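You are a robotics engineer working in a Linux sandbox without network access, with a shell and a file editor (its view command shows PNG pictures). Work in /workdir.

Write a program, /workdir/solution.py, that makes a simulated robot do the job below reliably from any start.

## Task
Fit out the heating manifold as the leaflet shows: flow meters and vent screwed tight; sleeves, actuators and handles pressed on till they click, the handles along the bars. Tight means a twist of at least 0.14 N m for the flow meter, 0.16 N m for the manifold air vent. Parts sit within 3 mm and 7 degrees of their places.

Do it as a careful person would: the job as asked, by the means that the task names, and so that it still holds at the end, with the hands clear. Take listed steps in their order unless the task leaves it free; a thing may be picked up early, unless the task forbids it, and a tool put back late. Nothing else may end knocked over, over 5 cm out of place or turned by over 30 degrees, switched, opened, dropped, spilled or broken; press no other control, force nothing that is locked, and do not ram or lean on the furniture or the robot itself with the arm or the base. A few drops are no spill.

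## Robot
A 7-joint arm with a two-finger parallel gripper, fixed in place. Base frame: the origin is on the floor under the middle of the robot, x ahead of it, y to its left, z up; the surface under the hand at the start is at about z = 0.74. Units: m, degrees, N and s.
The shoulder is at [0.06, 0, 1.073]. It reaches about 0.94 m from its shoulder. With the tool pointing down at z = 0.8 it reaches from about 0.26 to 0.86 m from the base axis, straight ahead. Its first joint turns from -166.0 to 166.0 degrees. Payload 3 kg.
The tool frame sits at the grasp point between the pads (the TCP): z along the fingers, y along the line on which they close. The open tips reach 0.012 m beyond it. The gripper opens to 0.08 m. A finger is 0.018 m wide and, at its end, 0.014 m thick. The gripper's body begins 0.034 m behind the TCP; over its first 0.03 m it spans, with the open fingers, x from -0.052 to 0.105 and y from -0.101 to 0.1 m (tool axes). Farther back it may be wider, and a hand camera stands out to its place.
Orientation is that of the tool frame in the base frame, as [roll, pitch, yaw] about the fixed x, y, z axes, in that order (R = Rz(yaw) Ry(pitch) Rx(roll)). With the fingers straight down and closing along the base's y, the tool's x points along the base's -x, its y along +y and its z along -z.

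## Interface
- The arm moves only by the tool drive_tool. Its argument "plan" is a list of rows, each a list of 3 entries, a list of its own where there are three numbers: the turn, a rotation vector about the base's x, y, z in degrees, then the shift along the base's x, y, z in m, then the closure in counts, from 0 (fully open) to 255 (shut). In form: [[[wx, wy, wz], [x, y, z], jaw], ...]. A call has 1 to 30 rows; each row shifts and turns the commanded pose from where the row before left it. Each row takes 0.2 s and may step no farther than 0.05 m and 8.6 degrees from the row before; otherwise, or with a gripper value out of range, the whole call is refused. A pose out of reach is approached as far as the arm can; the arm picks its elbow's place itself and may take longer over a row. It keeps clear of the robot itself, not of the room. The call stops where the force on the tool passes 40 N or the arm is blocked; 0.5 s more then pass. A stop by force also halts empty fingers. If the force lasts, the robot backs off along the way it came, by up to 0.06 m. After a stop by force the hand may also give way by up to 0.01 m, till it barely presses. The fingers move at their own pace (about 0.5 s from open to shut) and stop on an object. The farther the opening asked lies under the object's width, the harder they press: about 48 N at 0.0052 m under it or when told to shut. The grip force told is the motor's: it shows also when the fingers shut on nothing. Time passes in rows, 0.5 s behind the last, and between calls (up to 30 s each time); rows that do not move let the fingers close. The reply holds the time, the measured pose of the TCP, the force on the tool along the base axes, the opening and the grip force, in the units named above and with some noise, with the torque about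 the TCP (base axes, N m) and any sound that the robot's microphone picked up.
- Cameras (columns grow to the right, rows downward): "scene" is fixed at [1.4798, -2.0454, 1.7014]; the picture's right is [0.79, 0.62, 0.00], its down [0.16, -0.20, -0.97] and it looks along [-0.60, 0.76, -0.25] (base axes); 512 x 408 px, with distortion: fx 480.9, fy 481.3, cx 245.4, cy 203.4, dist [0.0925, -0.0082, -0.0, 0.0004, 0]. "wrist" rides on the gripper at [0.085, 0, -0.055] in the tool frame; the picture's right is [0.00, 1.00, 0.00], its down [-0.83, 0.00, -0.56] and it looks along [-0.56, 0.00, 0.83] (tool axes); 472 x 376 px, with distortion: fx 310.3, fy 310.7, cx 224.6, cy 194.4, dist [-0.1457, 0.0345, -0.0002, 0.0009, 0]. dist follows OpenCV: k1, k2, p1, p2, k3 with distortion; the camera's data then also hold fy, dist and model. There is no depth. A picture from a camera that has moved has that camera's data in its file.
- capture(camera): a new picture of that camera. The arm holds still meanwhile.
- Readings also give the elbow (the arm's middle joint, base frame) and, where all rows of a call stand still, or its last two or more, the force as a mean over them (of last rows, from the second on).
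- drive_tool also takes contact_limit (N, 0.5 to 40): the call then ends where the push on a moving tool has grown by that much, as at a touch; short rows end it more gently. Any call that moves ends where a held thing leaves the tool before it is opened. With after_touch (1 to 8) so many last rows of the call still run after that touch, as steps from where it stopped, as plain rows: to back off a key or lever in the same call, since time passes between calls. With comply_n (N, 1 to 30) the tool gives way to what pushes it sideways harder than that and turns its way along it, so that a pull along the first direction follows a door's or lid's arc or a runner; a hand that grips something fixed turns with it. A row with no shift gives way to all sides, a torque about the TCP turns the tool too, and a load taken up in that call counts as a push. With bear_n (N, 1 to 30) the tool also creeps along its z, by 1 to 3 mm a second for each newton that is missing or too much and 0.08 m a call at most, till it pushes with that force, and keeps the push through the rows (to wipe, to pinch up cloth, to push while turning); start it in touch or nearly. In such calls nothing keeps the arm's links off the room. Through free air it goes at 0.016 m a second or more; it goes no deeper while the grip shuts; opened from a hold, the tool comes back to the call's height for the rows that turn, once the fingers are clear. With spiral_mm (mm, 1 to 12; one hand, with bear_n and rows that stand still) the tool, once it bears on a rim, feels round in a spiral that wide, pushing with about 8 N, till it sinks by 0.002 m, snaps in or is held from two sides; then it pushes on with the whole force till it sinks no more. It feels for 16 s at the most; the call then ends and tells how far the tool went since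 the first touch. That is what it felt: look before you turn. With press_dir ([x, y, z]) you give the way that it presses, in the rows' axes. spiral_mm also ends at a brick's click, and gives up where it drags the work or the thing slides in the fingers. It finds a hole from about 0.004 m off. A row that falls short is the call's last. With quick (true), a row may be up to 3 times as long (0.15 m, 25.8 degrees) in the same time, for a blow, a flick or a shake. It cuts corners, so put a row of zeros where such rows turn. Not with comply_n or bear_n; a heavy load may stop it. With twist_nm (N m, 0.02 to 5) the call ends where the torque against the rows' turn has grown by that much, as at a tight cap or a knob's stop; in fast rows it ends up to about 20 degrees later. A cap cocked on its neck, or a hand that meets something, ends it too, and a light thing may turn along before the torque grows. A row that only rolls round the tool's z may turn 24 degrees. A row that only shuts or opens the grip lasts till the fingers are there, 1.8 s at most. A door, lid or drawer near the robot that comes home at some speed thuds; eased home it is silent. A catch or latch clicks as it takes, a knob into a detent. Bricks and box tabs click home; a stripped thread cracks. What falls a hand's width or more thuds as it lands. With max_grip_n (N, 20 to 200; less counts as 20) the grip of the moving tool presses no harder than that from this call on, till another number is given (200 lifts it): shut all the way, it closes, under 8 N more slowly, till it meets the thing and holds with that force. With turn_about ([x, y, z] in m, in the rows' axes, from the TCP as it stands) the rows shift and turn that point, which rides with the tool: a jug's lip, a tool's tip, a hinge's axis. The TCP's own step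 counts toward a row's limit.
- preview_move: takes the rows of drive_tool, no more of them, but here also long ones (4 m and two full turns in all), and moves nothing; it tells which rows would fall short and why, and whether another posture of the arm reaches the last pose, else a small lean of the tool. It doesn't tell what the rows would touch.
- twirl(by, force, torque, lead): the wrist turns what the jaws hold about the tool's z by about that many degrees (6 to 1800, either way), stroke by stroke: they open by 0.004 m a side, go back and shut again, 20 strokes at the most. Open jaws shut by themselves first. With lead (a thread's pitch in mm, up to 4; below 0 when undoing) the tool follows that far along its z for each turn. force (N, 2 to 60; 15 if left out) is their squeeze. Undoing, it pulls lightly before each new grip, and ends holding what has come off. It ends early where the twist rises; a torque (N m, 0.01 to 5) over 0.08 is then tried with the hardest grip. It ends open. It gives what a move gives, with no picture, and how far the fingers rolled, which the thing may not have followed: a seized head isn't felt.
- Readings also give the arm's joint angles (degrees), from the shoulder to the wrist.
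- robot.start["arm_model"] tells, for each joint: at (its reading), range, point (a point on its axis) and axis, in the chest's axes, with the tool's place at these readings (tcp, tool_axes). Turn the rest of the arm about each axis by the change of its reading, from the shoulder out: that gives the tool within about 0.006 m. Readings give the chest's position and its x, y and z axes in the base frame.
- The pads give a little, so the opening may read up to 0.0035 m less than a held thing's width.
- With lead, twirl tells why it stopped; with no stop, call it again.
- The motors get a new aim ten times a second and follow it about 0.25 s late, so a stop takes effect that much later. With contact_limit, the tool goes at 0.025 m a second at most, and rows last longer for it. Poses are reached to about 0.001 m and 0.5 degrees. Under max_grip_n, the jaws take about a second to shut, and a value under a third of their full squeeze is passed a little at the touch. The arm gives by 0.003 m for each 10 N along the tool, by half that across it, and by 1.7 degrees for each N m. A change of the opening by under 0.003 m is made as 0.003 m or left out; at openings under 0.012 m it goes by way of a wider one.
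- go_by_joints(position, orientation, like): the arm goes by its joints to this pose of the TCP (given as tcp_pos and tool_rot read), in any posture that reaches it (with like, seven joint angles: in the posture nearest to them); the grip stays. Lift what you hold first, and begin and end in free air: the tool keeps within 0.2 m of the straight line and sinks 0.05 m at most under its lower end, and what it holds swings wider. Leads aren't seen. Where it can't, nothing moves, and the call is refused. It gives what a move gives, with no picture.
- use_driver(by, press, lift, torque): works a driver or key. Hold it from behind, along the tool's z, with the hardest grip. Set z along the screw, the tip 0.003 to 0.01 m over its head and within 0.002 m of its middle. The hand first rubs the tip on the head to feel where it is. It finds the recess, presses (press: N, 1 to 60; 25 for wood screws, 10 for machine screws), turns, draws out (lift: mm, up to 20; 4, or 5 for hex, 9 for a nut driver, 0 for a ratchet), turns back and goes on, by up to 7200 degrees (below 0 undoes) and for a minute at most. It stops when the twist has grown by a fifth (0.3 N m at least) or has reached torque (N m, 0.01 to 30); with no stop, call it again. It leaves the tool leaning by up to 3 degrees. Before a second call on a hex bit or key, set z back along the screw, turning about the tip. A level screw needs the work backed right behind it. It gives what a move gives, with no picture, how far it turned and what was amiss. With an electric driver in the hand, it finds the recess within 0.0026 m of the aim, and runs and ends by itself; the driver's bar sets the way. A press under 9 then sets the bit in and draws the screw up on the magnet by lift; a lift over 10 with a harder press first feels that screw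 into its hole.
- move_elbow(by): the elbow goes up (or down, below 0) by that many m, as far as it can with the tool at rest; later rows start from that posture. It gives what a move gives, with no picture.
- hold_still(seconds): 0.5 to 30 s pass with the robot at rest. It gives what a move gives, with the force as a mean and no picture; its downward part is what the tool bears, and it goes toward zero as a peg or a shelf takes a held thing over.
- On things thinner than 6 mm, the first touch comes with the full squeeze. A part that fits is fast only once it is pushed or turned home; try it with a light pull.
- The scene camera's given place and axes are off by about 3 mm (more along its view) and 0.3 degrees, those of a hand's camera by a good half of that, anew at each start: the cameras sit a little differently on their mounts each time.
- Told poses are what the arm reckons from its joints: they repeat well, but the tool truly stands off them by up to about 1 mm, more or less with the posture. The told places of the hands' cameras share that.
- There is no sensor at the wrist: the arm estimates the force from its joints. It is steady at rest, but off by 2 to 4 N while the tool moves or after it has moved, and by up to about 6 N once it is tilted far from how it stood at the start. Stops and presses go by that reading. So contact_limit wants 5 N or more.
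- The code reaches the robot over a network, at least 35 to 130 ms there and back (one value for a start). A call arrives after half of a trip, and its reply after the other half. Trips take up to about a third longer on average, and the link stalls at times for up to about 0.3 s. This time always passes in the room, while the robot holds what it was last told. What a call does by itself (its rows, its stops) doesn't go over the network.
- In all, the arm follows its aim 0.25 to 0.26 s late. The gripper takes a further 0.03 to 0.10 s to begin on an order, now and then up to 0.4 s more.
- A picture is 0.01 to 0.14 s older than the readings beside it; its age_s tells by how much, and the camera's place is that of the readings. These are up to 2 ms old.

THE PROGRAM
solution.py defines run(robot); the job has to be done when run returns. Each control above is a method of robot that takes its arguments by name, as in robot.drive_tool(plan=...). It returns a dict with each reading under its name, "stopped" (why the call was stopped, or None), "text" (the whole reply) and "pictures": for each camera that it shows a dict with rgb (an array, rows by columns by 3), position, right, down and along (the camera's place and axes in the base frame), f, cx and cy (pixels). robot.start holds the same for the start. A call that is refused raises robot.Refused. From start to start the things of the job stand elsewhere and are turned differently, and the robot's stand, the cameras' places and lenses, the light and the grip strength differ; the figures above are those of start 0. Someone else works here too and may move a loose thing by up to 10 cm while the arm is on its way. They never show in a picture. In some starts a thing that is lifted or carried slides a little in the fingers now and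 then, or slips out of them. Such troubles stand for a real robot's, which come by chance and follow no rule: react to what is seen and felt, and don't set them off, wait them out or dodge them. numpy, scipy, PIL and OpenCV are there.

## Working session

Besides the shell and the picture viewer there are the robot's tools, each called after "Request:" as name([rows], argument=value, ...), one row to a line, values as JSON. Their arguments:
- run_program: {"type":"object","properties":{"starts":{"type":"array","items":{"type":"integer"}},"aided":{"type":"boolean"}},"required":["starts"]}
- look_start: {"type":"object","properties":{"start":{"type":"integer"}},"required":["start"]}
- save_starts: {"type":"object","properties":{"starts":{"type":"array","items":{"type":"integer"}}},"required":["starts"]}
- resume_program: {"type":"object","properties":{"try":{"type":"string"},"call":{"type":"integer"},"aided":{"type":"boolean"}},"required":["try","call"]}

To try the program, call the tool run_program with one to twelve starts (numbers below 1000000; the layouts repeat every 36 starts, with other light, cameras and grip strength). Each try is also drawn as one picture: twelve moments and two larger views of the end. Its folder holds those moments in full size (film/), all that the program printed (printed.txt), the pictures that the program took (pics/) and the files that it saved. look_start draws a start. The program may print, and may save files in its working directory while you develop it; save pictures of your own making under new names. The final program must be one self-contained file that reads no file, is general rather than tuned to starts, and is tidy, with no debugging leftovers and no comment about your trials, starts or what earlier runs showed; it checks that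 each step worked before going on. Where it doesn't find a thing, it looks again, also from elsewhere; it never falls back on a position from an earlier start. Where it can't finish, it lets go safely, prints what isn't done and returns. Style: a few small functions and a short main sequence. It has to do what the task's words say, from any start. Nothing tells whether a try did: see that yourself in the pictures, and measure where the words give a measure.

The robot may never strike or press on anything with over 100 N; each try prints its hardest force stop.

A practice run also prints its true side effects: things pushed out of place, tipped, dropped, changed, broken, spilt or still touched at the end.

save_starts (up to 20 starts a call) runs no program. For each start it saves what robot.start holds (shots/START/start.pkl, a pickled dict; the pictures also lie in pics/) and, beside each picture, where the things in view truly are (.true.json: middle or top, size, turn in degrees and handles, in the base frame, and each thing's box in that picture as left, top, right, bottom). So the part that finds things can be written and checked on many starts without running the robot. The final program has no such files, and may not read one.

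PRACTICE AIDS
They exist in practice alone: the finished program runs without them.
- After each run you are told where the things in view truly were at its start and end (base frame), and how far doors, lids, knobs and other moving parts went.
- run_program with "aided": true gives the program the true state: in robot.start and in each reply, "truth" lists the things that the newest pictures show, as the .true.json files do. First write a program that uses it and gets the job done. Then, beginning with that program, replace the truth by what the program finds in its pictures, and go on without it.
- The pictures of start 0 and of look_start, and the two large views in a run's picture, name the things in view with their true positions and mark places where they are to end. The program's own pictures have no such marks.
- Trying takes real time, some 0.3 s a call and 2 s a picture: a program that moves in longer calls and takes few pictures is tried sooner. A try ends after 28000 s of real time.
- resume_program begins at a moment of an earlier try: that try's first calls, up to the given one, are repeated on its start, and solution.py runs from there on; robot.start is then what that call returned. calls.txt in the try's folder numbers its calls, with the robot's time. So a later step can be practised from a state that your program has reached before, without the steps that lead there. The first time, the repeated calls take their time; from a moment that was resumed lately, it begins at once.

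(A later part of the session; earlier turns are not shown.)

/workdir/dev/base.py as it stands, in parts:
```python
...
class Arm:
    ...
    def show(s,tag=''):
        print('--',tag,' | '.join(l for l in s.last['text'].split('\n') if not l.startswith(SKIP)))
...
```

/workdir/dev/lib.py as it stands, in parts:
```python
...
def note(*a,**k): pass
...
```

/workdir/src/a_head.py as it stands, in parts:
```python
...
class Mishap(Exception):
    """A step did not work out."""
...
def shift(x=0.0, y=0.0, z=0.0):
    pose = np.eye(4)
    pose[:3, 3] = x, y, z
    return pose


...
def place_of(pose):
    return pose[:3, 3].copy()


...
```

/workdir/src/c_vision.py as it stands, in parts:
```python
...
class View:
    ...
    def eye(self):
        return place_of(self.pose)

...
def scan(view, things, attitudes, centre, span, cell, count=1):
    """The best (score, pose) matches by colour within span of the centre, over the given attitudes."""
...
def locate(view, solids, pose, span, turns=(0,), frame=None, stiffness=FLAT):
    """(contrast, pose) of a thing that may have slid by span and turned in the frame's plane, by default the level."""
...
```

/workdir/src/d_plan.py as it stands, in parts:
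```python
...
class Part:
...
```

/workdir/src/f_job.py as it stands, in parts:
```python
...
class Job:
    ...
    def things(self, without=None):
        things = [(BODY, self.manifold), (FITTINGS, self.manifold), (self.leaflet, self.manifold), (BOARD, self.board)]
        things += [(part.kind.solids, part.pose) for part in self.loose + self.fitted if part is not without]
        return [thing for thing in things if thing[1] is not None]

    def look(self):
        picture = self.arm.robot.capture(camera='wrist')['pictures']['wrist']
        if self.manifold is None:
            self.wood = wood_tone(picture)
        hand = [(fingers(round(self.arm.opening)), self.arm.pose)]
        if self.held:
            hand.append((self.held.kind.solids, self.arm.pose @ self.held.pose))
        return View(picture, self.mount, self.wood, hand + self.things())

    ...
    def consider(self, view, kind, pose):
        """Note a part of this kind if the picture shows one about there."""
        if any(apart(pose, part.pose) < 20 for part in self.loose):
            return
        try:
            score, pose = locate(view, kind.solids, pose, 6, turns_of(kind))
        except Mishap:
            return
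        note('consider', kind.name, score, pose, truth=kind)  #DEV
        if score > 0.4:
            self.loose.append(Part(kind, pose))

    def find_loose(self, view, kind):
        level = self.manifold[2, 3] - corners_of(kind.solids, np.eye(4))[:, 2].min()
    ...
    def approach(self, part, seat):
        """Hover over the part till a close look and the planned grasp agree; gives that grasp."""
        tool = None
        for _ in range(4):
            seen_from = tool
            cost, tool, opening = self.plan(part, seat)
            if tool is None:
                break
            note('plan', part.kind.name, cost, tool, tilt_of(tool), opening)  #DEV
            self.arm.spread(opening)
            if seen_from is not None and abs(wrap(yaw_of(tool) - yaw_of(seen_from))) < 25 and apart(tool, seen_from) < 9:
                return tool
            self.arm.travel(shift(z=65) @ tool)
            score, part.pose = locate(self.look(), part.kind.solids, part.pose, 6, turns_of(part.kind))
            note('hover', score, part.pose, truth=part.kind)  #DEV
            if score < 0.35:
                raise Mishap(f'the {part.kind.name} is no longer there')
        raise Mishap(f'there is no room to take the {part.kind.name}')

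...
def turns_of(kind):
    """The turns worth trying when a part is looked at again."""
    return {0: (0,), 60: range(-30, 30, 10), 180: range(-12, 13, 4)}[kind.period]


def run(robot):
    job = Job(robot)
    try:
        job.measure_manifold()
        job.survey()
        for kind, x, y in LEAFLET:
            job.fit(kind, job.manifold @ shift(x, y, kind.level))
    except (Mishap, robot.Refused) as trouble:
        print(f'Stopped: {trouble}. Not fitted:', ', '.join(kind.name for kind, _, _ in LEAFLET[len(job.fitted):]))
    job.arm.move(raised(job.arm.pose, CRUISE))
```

```bash
cd /workdir && ls runs && cat dev/lib.py dev/lay.py dev/tplan.py dev/sh.py dev/build.py
```

```text
002_start1
003_start15
004_start15
005_start15
006_start15
007_start0
007_start1
007_start11
007_start13
007_start16
007_start3
007_start5
007_start6
007_start7
007_start8
008_start15
import sys,glob,json,time
sys.path.insert(0,'/workdir/dev')
from cam import load,sheet
import cam
for f in sorted(glob.glob('/workdir/src/[a-y]_*.py')): exec(compile(open(f).read(),f,'exec'))
def note(*a,**k): pass
np.set_printoptions(precision=2,suppress=True,linewidth=200)
inverse=inv
CAMT=np.eye(4); CAMT[:3]=np.transpose([[0,1,0],[-0.8271,0,-0.5621],[-0.5621,0,0.8271],[85,0,-55]])
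def toolof(p):
    t=np.eye(4); t[:3]=np.transpose([p['right'],p['down'],p['along'],p['position']*1000]); return t@inv(CAMT)
def mkview(p,opening,mount,wood,things=[]): return View(p,np.array(mount,float),wood,[(fingers(round(opening)),toolof(p))]+list(things))
def draw(view,items,s=2):
    im=cv2.resize(view.lens['rgb'][:,:,::-1],None,fx=s,fy=s,interpolation=cv2.INTER_CUBIC)
    for solids,pose in items:
        try: pts,_=view.edges(solids,pose)
        except Mishap: continue
        for u,v in (view.project(apply(pose,pts))+0.5)*s-0.5: cv2.circle(im,(int(round(u)),int(round(v))),0 if s<2 else 1,(0,255,0),-1)
    return im
def tile(ims,out='/tmp/a.png',cols=2):
    ims=list(ims)
    while len(ims)%cols: ims.append(ims[0]*0)
    cv2.imwrite(out,np.vstack([np.hstack(ims[i:i+cols]) for i in range(0,len(ims),cols)]))
def cmap(v):
    c=v.colours; im=c['red'][...,None]*[0,0,255]+c['blue'][...,None]*[255,60,0]+c['brass'][...,None]*[0,200,200]+c['white'][...,None]*[200,200,200]+c['black'][...,None]*[0,90,0]
    return np.uint8(np.clip(im,0,255))
def zoom(v,items,at,half=55,s=4):
    c=np.round(v.project([at])[0]).astype(int); c=np.clip(c,0,[471,375])
    im=draw(v,items,s); b=half*s; im=cv2.copyMakeBorder(im,b,b,b,b,cv2.BORDER_CONSTANT)
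    return im[c[1]*s:c[1]*s+2*b,c[0]*s:c[0]*s+2*b].copy()
from lib import *
def truth(s):
    out={}
    for f in glob.glob(f'/workdir/shots/{s}/**/*.true.json',recursive=True):
        t=json.load(open(f)); t=t if isinstance(t,list) else t['things']
        for x in t: out[(x['name'],tuple(x['centre']))]=x
    for f in glob.glob(f'/workdir/runs/007_start{s}/printed.txt'):
        for l in open(f):
            if l.startswith('TRUTH'):
                for x in json.loads(l[6:]): out[(x['name'],tuple(x['centre']))]=x
    return list(out.values())
MAN={s:shift(541,355,740)@turn(z=-45) for s in range(20)}
for s in (1,9,13,15): MAN[s]=shift(635,-130.5,740)@turn(z=-90)
MAN[16]=shift(473,424,740)@turn(z=-45)
if __name__=='__main__':
    import matplotlib; matplotlib.use('Agg'); import matplotlib.pyplot as plt
from lay import *
KINDS={'valve insert':INSERT,'flow meter':METER,'manifold air vent':VENT,'locking sleeve':SLEEVE,'valve actuator':ACTUATOR,'red thermometer':DIALS['red'],'blue thermometer':DIALS['blue'],'red butterfly handle':HANDLES['red'],'blue butterfly handle':HANDLES['blue']}
class R: start={'tcp_pos':[0,0,0]}
def world(s):
    j=Job(R); j.manifold=MAN[s]; T=truth(s)
    for t in T:
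        if t['name'] in KINDS:
            k=KINDS[t['name']]; j.loose.append(Part(k,shift(t['centre'][0]*1000,t['centre'][1]*1000,740 if k.clicks else 758)@turn(z=t['yaw'])))
    v=[p for p in j.loose if p.kind is VENT]
    if v:
        j.board=v[0].pose@shift(-68,-68)
        for n,(k,h) in enumerate(HOLES):
            if not any(apart(p.pose,j.board@h)<9 for p in j.loose): j.loose.append(Part(k,j.board@h@turn(z=17*n*(k is INSERT))))
    return j
if __name__=='__main__':
  for s in map(int,sys.argv[1:]):
    j=world(s); out=[]; t0=time.time()
    for kind,x,y in LEAFLET:
        seat=j.manifold@shift(x,y,kind.level)
        for _ in range(6):
            try: part,place=j.choose(kind,seat)
            except Mishap as e:
                out.append('!!'+kind.name[:6] if 'room' in str(e) else '-'); ps=[p for p in j.loose if p.kind is kind]
                if ps: j.loose.remove(ps[0])
                break
            c,tool,o=j.plan(part,place); held=inv(tool)@part.pose; j.loose.remove(part)
            c2,t2,_=cheapest(Terrain(j.things(),j.manifold),j.places(part.kind,held,place),part.kind.width); goal=t2@held
            out.append('%s%s:%.0f%s'%('*'*(place is None),part.kind.name.split()[-1][:3],c,'(t%.0f)'%tilt_of(tool) if abs(tilt_of(tool))>1 else '')+('/%.0f'%c2 if c2>15 else ''))
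            if apart(goal,seat)<1: break
            j.loose.append(Part(part.kind,goal))
        j.fitted.append(Part(kind,seat))
    print(s,' '.join(out),'%.0fs'%(time.time()-t0),flush=True)
import sys,glob
from cam import *
run=glob.glob(f'runs/{sys.argv[1]}*')[0]
fs=sorted(glob.glob(run+'/pics/*wrist.png'))
sel=eval('fs['+sys.argv[2]+']') if ':' in sys.argv[2] else [f for f in fs if str(int(f.split('/')[-1].split('_')[0])) in sys.argv[2].split(',')]
cols=int(sys.argv[3]) if len(sys.argv)>3 else 4
sheet(sel,'/tmp/a.png',cols,4/cols); print(len(fs),len(sel))
import glob,sys
final=len(sys.argv)>1 and sys.argv[1]=='final'
s=''.join(open(f).read() for f in sorted(glob.glob('/workdir/src/[a-y]_*.py')))
if final: s=''.join(l for l in s.splitlines(True) if '#DEV' not in l)
else:
    s+=open('/workdir/src/z_dev.py').read()
    for f in sys.argv[1:]: s+=open(f).read()
compile(s,'solution.py','exec'); open('/workdir/solution.py','w').write(s); print(len(s.splitlines()),'lines')
```

Request:
run_program(starts=[0], aided=true)

```text
start 0: the program ran to its end; ended at 55 s after 31 calls; force stops 0; side effects: none; picture: runs/009_start0/film.png
truly, at the start (base frame, m): valve insert middle [0.163, 0.484, 0.761], turned -14.0 degrees; valve insert middle [0.229, 0.467, 0.761], turned 3.0 degrees; valve insert middle [0.295, 0.45, 0.761], turned 20.0 degrees; red thermometer middle [0.197, 0.616, 0.757], turned -14.0 degrees; blue thermometer middle [0.263, 0.599, 0.757], turned -14.0 degrees; valve actuator middle [0.794, 0.345, 0.767], turned -76.0 degrees; flow meter middle [0.18, 0.55, 0.777], turned -14.0 degrees; locking sleeve middle [0.635, 0.18, 0.755], turned -66.0 degrees; valve actuator middle [0.79, 0.219, 0.767], turned -72.0 degrees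; flow meter middle [0.246, 0.533, 0.777], turned -14.0 degrees; locking sleeve middle [0.71, 0.245, 0.755], turned -79.0 degrees; valve actuator middle [0.88, 0.298, 0.767], turned -61.0 degrees; flow meter middle [0.312, 0.516, 0.777], turned -14.0 degrees; locking sleeve middle [0.64, 0.087, 0.755], turned -36.0 degrees; manifold air vent middle [0.329, 0.582, 0.778], turned -14.0 degrees; red butterfly handle middle [0.51, 0.155, 0.751], turned -64.0 degrees
truly, at the end (base frame, m): valve insert middle [0.163, 0.484, 0.761], turned -14.0 degrees; valve insert middle [0.229, 0.467, 0.761], turned 3.0 degrees; valve insert middle [0.295, 0.45, 0.761], turned 20.0 degrees; red thermometer middle [0.197, 0.616, 0.757], turned -14.0 degrees; blue thermometer middle [0.263, 0.599, 0.757], turned -14.0 degrees; valve actuator middle [0.794, 0.345, 0.767], turned -76.0 degrees; flow meter middle [0.18, 0.55, 0.777], turned -14.0 degrees; locking sleeve middle [0.635, 0.18, 0.755], turned -66.0 degrees; valve actuator middle [0.79, 0.219, 0.767], turned -72.0 degrees; flow meter middle [0.246, 0.533, 0.777], turned -14.0 degrees; locking sleeve middle [0.71, 0.245, 0.755], turned -79.0 degrees; valve actuator middle [0.88, 0.298, 0.767], turned -61.0 degrees; flow meter middle [0.312, 0.516, 0.777], turned -14.0 degrees; locking sleeve middle [0.64, 0.087, 0.755], turned -36.0 degrees; manifold air vent middle [0.329, 0.582, 0.778], turned -14.0 degrees; red butterfly handle middle [0.51, 0.155, 0.751], turned -64.0 degrees
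Stopped: there is no room to take the valve insert. Not fitted: valve insert, valve insert, valve insert, flow meter, flow meter, flow meter, air vent, sleeve, sleeve, sleeve, actuator, actuator, actuator, blue thermometer, red thermometer, blue handle, red handle
real 146 s
```

```bash
cd /workdir && grep -v '^T ' runs/009_start0/log.txt | cut -c1-220; python3 dev/sh.py 009 : 4
```

```text
1 drive_tool {'plan': 12} t=3.0 p=[507.5, 208.7, 1194.4] r=[179.8, -15.0, -155.0] wrist_force: [1.0, 0.3, 1.0] | opening: 0.08 | grasp_force: 0.0 | joint angles: [59.6, -2.6, -33.8, 100.6, -1.0, 96.6, 1.0]
2 capture
# manifold 25 0.37 <542.8 352.8 740.0 y-45.0 l0.0>
# manifold 0.52 <540.3 354.8 740.0 y-44.9 l0.0>
3 drive_tool {'plan': 12} t=7.3 p=[513.0, 383.1, 930.4] r=[180.0, -0.2, 135.2] wrist_force: [0.8, -0.6, 1.0] | opening: 0.08 | grasp_force: 0.0 | joint angles: [68.6, 20.2, -29.6, 116.7, 13.9, 46.3, 75.7]
4 capture
5 drive_tool {'plan': 14} t=11.0 p=[490.6, 376.9, 929.5] r=[-179.8, 0.0, -135.1] wrist_force: [1.4, -1.3, -0.2] | opening: 0.08 | grasp_force: 0.1 | joint angles: [60.8, 15.5, -20.0, 121.7, 7.3, 43.8, -8.7]
6 capture
7 drive_tool {'plan': 7} t=13.2 p=[563.5, 377.4, 926.8] r=[179.7, -30.0, -134.7] wrist_force: [2.3, 1.8, -0.1] | opening: 0.08 | grasp_force: 0.2 | joint angles: [52.0, 44.6, -20.3, 73.7, 8.5, 93.5, -13.4]
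8 capture
9 drive_tool {'plan': 15} t=17.2 p=[503.6, 390.2, 929.9] r=[180.0, 0.1, -45.1] wrist_force: [1.4, -0.5, 0.4] | opening: 0.08 | grasp_force: 0.2 | joint angles: [48.3, 17.5, -7.2, 117.5, 3.2, 45.1, -95.8]
10 capture
11 drive_tool {'plan': 5} t=19.1 p=[574.8, 320.8, 929.8] r=[180.0, 0.1, -45.1] wrist_force: [1.7, 0.3, -0.7] | opening: 0.08 | grasp_force: 0.0 | joint angles: [43.3, 20.1, -11.9, 114.0, 5.8, 46.5, -106.9]
12 capture
# calibration [0.63, 0.65, 0.67, 0.64, 0.63]
# measured <540.4 357.2 739.4 y-45.1 l0.0> [1.17, -0.7, -0.2, -0.15, 0.03, 0.1]
13 drive_tool {'plan': 13} t=23.8 p=[230.1, 625.4, 1065.7] r=[180.0, -34.3, -45.1] wrist_force: [0.5, 0.6, -0.5] | opening: 0.08 | grasp_force: 0.1 | joint angles: [83.0, 32.5, 0.4, 73.4, -26.6, 96.3, -49.2]
14 capture
# board 0.56 <245.3 536.1 757.4 y-15.0 l0.0>
# consider valve insert 0.32 <164.9 484.6 757.4 y-13.3 l0.0> | err [1.9, 0.6, -0.6] yaw -14.0 tilt 0
# consider valve insert 0.39 <229.5 465.4 757.4 y5.2 l0.0> | err [0.5, -1.6, -0.6] yaw 3.0 tilt 0
# consider valve insert 0.33 <295.4 448.5 757.4 y-34.2 l0.0> | err [0.4, -1.5, -0.6] yaw 20.0 tilt 0
# consider flow meter 0.62 <180.6 549.0 757.4 y-18.0 l0.0> | err [0.6, -1.0, -0.6] yaw -14.0 tilt 0
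# consider flow meter 0.82 <245.9 531.7 757.4 y-21.9 l0.0> | err [-0.1, -1.3, -0.6] yaw -14.0 tilt 0
# consider flow meter 0.72 <312.7 513.6 757.4 y-12.4 l0.0> | err [0.7, -2.4, -0.6] yaw -14.0 tilt 0
# consider red thermometer 0.69 <200.2 614.2 757.4 y-33.1 l0.0> | err [3.2, -1.8, -0.4] yaw -14.0 tilt 0
# consider blue thermometer 0.78 <262.8 597.7 757.4 y-14.9 l0.0> | err [-0.2, -1.3, -0.4] yaw -14.0 tilt 0
# consider air vent 0.65 <328.5 581.5 757.4 y-28.1 l0.0> | err [-0.5, -0.5, -0.2] yaw -14.0 tilt 0
# scan valve insert 0.83 <293.8 450.1 754.4 y36.0 l0.0>
# consider valve insert 0.35 <295.7 447.4 754.4 y25.2 l0.0> | err [0.7, -2.6, -3.6] yaw 20.0 tilt 0
# scan valve insert 0.83 <163.8 484.1 754.4 y36.0 l0.0>
# consider valve insert 0.34 <161.7 481.5 754.4 y46.2 l0.0> | err [-1.3, -2.5, -3.6] yaw -14.0 tilt 0
# scan valve insert 0.83 <229.8 468.1 754.4 y-0.0 l0.0>
# consider valve insert 0.37 <229.4 464.1 754.4 y3.0 l0.0> | err [0.4, -2.9, -3.6] yaw 3.0 tilt 0
# scan valve insert 0.39 <321.8 580.1 754.4 y48.0 l0.0>
# scan valve insert 0.25 <389.8 804.1 754.4 y12.0 l0.0>
# scan sleeve 0.33 <109.8 330.1 739.4 y-0.0 l0.0>
# scan sleeve 0.27 <165.8 274.1 739.4 y-0.0 l0.0>
# scan sleeve 0.24 <185.8 550.1 739.4 y-0.0 l0.0>
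# scan sleeve 0.23 <131.8 308.1 739.4 y-0.0 l0.0>
# scan sleeve 0.23 <149.8 290.1 739.4 y-0.0 l0.0>
# scan actuator 0.34 <263.8 598.1 739.4 y-0.0 l0.0>
# scan actuator 0.25 <349.8 858.1 739.4 y-0.0 l0.0>
# scan actuator 0.22 <83.8 340.1 739.4 y-0.0 l0.0>
# scan actuator 0.22 <321.8 764.1 739.4 y-0.0 l0.0>
# scan actuator 0.20 <573.8 668.1 739.4 y-0.0 l0.0>
# scan red handle 0.60 <123.8 318.1 739.4 y132.0 l0.0>
# consider red handle 0.21 <125.1 318.4 739.4 y145.1 l0.0> | err [-384.9, 163.4, -0.7] yaw -64.0 tilt 0
# scan red handle 0.59 <159.8 282.1 739.4 y132.0 l0.0>
# consider red handle 0.19 <162.7 285.7 739.4 y135.4 l0.0> | err [-347.3, 130.7, -0.7] yaw -64.0 tilt 0
# scan red handle 0.57 <143.8 298.1 739.4 y132.0 l0.0>
# consider red handle 0.20 <148.6 300.0 739.4 y135.0 l0.0> | err [-361.4, 145.0, -0.7] yaw -64.0 tilt 0
# scan red handle 0.55 <107.8 334.1 739.4 y132.0 l0.0>
# consider red handle 0.17 <113.4 335.8 739.4 y134.6 l0.0> | err [-396.6, 180.8, -0.7] yaw -64.0 tilt 0
# scan red handle 0.48 <177.8 266.1 739.4 y132.0 l0.0>
# consider red handle 0.16 <177.9 270.7 739.4 y134.9 l0.0> | err [-332.1, 115.7, -0.7] yaw -64.0 tilt 0
15 drive_tool {'plan': 15} t=31.2 p=[654.5, 243.1, 1065.2] r=[179.8, -34.0, -44.6] wrist_force: [2.4, 2.1, 1.3] | opening: 0.08 | grasp_force: 0.0 | joint angles: [49.1, 13.5, -21.3, 107.8, -34.6, 54.5, -87.4]
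16 capture
# scan sleeve 0.75 <636.6 179.8 739.4 y-0.0 l0.0>
# consider sleeve 0.74 <635.1 178.8 739.4 y-1.6 l0.0> | err [0.1, -1.2, -0.7] yaw -66.0 tilt 0
# scan sleeve 0.72 <640.6 87.8 739.4 y-0.0 l0.0>
# consider sleeve 0.79 <640.0 85.5 739.4 y9.4 l0.0> | err [-0.0, -1.5, -0.7] yaw -36.0 tilt 0
# scan sleeve 0.71 <710.6 243.8 739.4 y-0.0 l0.0>
# consider sleeve 0.63 <710.4 244.7 739.4 y-13.3 l0.0> | err [0.4, -0.3, -0.7] yaw -79.0 tilt 0
# scan actuator 0.82 <788.6 217.8 739.4 y-0.0 l0.0>
# consider actuator 0.73 <789.4 218.4 739.4 y-0.0 l0.0> | err [-0.6, -0.6, -0.2] yaw -72.0 tilt 0
# scan actuator 0.80 <792.6 341.8 739.4 y-0.0 l0.0>
# consider actuator 0.65 <794.3 343.9 739.4 y0.1 l0.0> | err [0.3, -1.1, -0.2] yaw -76.0 tilt 0
# scan actuator 0.77 <876.6 295.8 739.4 y-0.0 l0.0>
# consider actuator 0.67 <879.7 297.3 739.4 y-0.8 l0.0> | err [-0.3, -0.7, -0.2] yaw -61.0 tilt 0
# scan blue handle 0.80 <636.6 -8.2 739.4 y108.0 l0.0>
# consider blue handle 0.53 <636.4 -9.9 739.4 y112.4 l0.0> | err [0.4, -0.9, -0.7] yaw -67.0 tilt 0
# scan red handle 0.80 <512.6 153.8 739.4 y120.0 l0.0>
# consider red handle 0.61 <509.6 153.7 739.4 y116.9 l0.0> | err [-0.4, -1.3, -0.7] yaw -64.0 tilt 0
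17 drive_tool {'plan': 8} t=34.5 p=[420.1, 293.5, 1066.6] r=[-179.8, -34.2, -45.3] wrist_force: [1.0, 1.7, 0.1] | opening: 0.08 | grasp_force: 0.1 | joint angles: [59.3, -11.7, -8.1, 134.6, -39.1, 67.1, -64.3]
18 capture
# scan valve insert 0.81 <299.8 443.7 754.4 y12.0 l0.0>
# consider valve insert 0.47 <297.2 446.7 754.4 y15.6 l0.0> | err [2.2, -3.3, -3.6] yaw 20.0 tilt 0
# scan valve insert 0.21 <321.8 411.7 754.4 y12.0 l0.0>
19 drive_tool {'plan': 8} t=37.2 p=[619.0, 463.0, 1066.4] r=[-179.9, -34.1, -45.2] wrist_force: [1.7, 1.7, -1.0] | opening: 0.08 | grasp_force: 0.1 | joint angles: [56.5, 34.8, -12.4, 73.9, -28.1, 74.7, -80.3]
20 capture
21 drive_tool {'plan': 11} t=40.4 p=[654.4, 59.6, 1065.9] r=[-180.0, -34.2, -45.0] wrist_force: [0.9, 1.5, -0.5] | opening: 0.08 | grasp_force: 0.1 | joint angles: [34.9, 1.9, -24.4, 123.5, -42.3, 42.3, -95.4]
22 capture
23 drive_tool {'plan': 8} t=43.0 p=[795.0, 243.1, 1065.7] r=[179.9, -34.2, -45.0] wrist_force: [1.2, 1.5, -0.7] | opening: 0.08 | grasp_force: 0.0 | joint angles: [38.1, 37.7, -19.5, 73.2, -23.2, 59.6, -101.3]
24 capture
25 drive_tool {'plan': 16} t=47.1 p=[243.1, 441.6, 1066.5] r=[179.9, -34.3, -45.0] wrist_force: [0.6, 2.0, 0.5] | opening: 0.08 | grasp_force: 0.0 | joint angles: [71.9, -0.8, 6.6, 120.5, -28.2, 82.0, -47.1]
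26 capture
# scan valve insert 0.61 <229.1 464.5 754.4 y-0.0 l0.0>
# consider valve insert 0.40 <228.6 466.4 754.4 y3.0 l0.0> | err [-0.4, -0.6, -3.6] yaw 3.0 tilt 0
# scan valve insert 0.53 <165.1 480.5 754.4 y36.0 l0.0>
# consider valve insert 0.31 <161.9 483.8 754.4 y46.1 l0.0> | err [-1.1, -0.2, -3.6] yaw -14.0 tilt 0
27 drive_tool {'plan': 7} t=49.7 p=[414.0, 569.5, 1065.0] r=[179.9, -34.2, -45.0] wrist_force: [1.3, 1.1, 0.0] | opening: 0.08 | grasp_force: 0.2 | joint angles: [70.8, 30.5, -4.9, 78.2, -29.2, 85.8, -62.8]
28 capture
# scan valve insert 0.58 <235.6 464.3 754.4 y12.0 l0.0>
# consider valve insert 0.29 <232.0 467.5 754.4 y6.0 l0.0> | err [3.0, 0.5, -3.6] yaw 3.0 tilt 0
# plan valve insert 43.43 <297.2 446.7 771.4 y135.6 l180> 0.00 28
29 drive_tool {'plan': 9} t=53.0 p=[297.3, 446.4, 837.7] r=[-179.7, -0.2, -44.4] wrist_force: [1.9, 0.1, -0.1] | opening: 0.0274 | grasp_force: 0.1 | joint angles: [63.5, 17.0, -1.4, 136.5, 0.4, 26.3, -73.8]
30 capture
# hover 0.56 <292.2 452.0 754.4 y18.6 l0.0> | err [-2.8, 2.0, -3.6] yaw 20.0 tilt 0
31 drive_tool {'plan': 3} t=54.8 p=[296.6, 446.0, 969.4] r=[180.0, 0.0, -44.3] wrist_force: [1.6, -1.0, -0.6] | opening: 0.0274 | grasp_force: 0.1 | joint angles: [62.0, 0.6, 0.0, 134.1, 0.0, 45.4, -73.6]
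16 16
```

View /tmp/a.png

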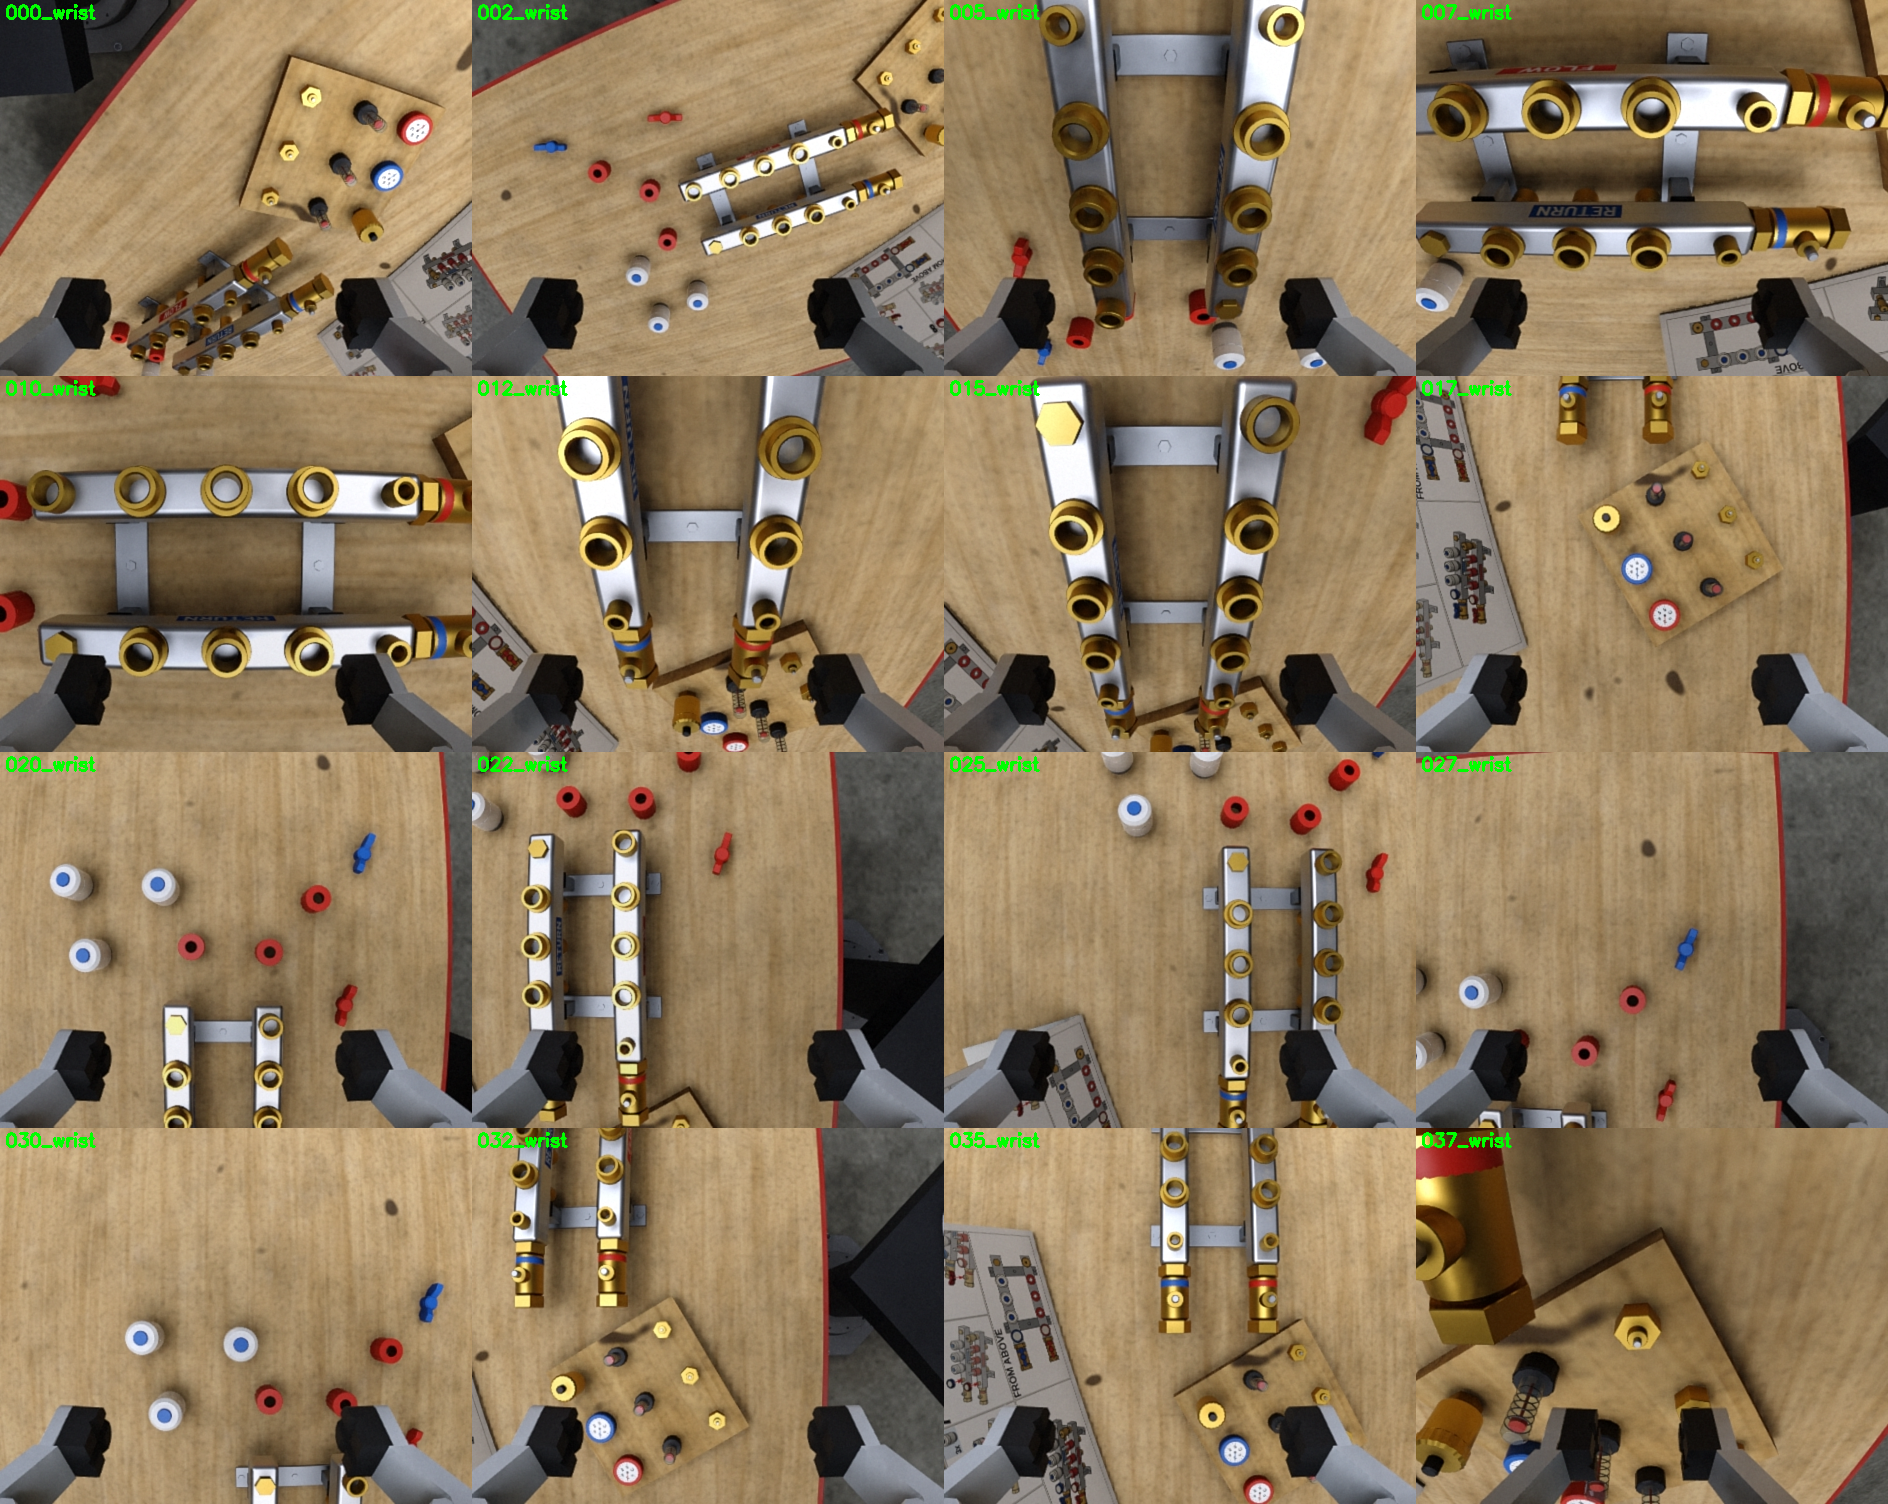

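```bash
cd /workdir && python3 - <<'E'
import re
p='src/f_job.py'; s=open(p).read()
s=s.replace('''        try:
            score, pose = locate(view, kind.solids, pose, 6, turns_of(kind))
        except Mishap:
            return
        note('consider', kind.name, score, pose, truth=kind)  #DEV
        if score > 0.4:
            self.loose.append(Part(kind, pose))
''','''        pose = recognise(view, kind, pose)
        if pose is not None:
            self.loose.append(Part(kind, pose))
''')
s=s.replace('''    def look(self):
        picture''','''    def look(self, without=None):
        picture''').replace('hand + self.things())','hand + self.things(without))')
s=s.replace('''            score, part.pose = locate(self.look(), part.kind.solids, part.pose, 6, turns_of(part.kind))
            note('hover', score, part.pose, truth=part.kind)  #DEV
            if score < 0.35:
                raise Mishap(f'the {part.kind.name} is no longer there')
''','''            pose = recognise(self.look(part), part.kind, part.pose)
            if pose is None:
                raise Mishap(f'the {part.kind.name} is no longer there')
            part.pose = pose
''')
s=s.replace('''def run(robot):''','''def recognise(view, kind, pose):
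    """The pose of a part of this kind about there, or None unless its colours and edges both show."""
    attitude = shift(-pose[0, 3], -pose[1, 3]) @ pose
    colour, pose = scan(view, [(kind.solids, np.eye(4))], [attitude], place_of(pose), 8, 1)[0]
    try:
        edges, pose = locate(view, kind.solids, pose, 3, turns_of(kind))
    except Mishap:
        return None
    note('recognise', kind.name, colour, edges, pose, truth=kind)  #DEV
    return pose if colour + edges > 0.93 else None


def run(robot):''')
open(p,'w').write(s)
E
python3 dev/build.py
cat > dev/lg.sh <<'E'
#!/bin/bash
# usage: lg.sh RUNGLOB [pattern]
f=$(ls -d /workdir/runs/$1* | tail -1)/log.txt
grep -v '^T ' $f | sed -e 's/ | joint angles.*\]//' -e 's/wrist_force/F/; s/grasp_force/G/; s/opening/o/; s/drive_tool/dr/' | cut -c1-${W:-200}
E
chmod +x dev/lg.sh
```

```text
1016 lines
```

Request:
run_program(starts=[0], aided=true)

```text
start 0: the program ran to its end; ended at 639 s after 179 calls; force stops 2, the hardest at 40 N; side effects: none; picture: runs/010_start0/film.png
truly, at the start (base frame, m): valve insert middle [0.163, 0.484, 0.761], turned -14.0 degrees; valve insert middle [0.229, 0.467, 0.761], turned 3.0 degrees; valve insert middle [0.295, 0.45, 0.761], turned 20.0 degrees; red thermometer middle [0.197, 0.616, 0.757], turned -14.0 degrees; blue thermometer middle [0.263, 0.599, 0.757], turned -14.0 degrees; valve actuator middle [0.794, 0.345, 0.767], turned -76.0 degrees; flow meter middle [0.18, 0.55, 0.777], turned -14.0 degrees; locking sleeve middle [0.635, 0.18, 0.755], turned -66.0 degrees; valve actuator middle [0.79, 0.219, 0.767], turned -72.0 degrees; flow meter middle [0.246, 0.533, 0.777], turned -14.0 degrees; locking sleeve middle [0.71, 0.245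, 0.755], turned -79.0 degrees; valve actuator middle [0.88, 0.298, 0.767], turned -61.0 degrees; flow meter middle [0.312, 0.516, 0.777], turned -14.0 degrees; locking sleeve middle [0.64, 0.087, 0.755], turned -36.0 degrees; manifold air vent middle [0.329, 0.582, 0.778], turned -14.0 degrees; red butterfly handle middle [0.51, 0.155, 0.751], turned -64.0 degrees
truly, at the end (base frame, m): valve insert middle [0.577, 0.394, 0.835], turned 75.0 degrees; valve insert middle [0.616, 0.355, 0.835], turned 72.0 degrees; valve insert middle [0.539, 0.432, 0.835], turned 16.0 degrees; red thermometer middle [0.197, 0.615, 0.757], turned -14.0 degrees; blue thermometer middle [0.263, 0.598, 0.757], turned -14.0 degrees; valve actuator middle [0.794, 0.345, 0.767], turned -76.0 degrees; flow meter middle [0.504, 0.32, 0.851], turned 1.0 degrees; locking sleeve middle [0.635, 0.18, 0.755], turned -66.0 degrees; valve actuator middle [0.79, 0.219, 0.767], turned -72.0 degrees; flow meter middle [0.465, 0.359, 0.851], turned -1.0 degrees; locking sleeve middle [0.71, 0.245, 0.755], turned -79.0 degrees; valve actuator middle [0.88, 0.298, 0.767], turned -61.0 degrees; flow meter middle [0.543, 0.282, 0.851], turned 21.0 degrees; locking sleeve middle [0.543, 0.282, 0.835], turned 54.0 degrees; manifold air vent middle [0.584, 0.241, 0.853], turned 17.0 degrees; red butterfly handle middle [0.51, 0.155, 0.751], turned -64.0 degrees
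Stopped: the arm fell short. Not fitted: sleeve, sleeve, sleeve, actuator, actuator, actuator, blue thermometer, red thermometer, blue handle, red handle
real 1875 s
```

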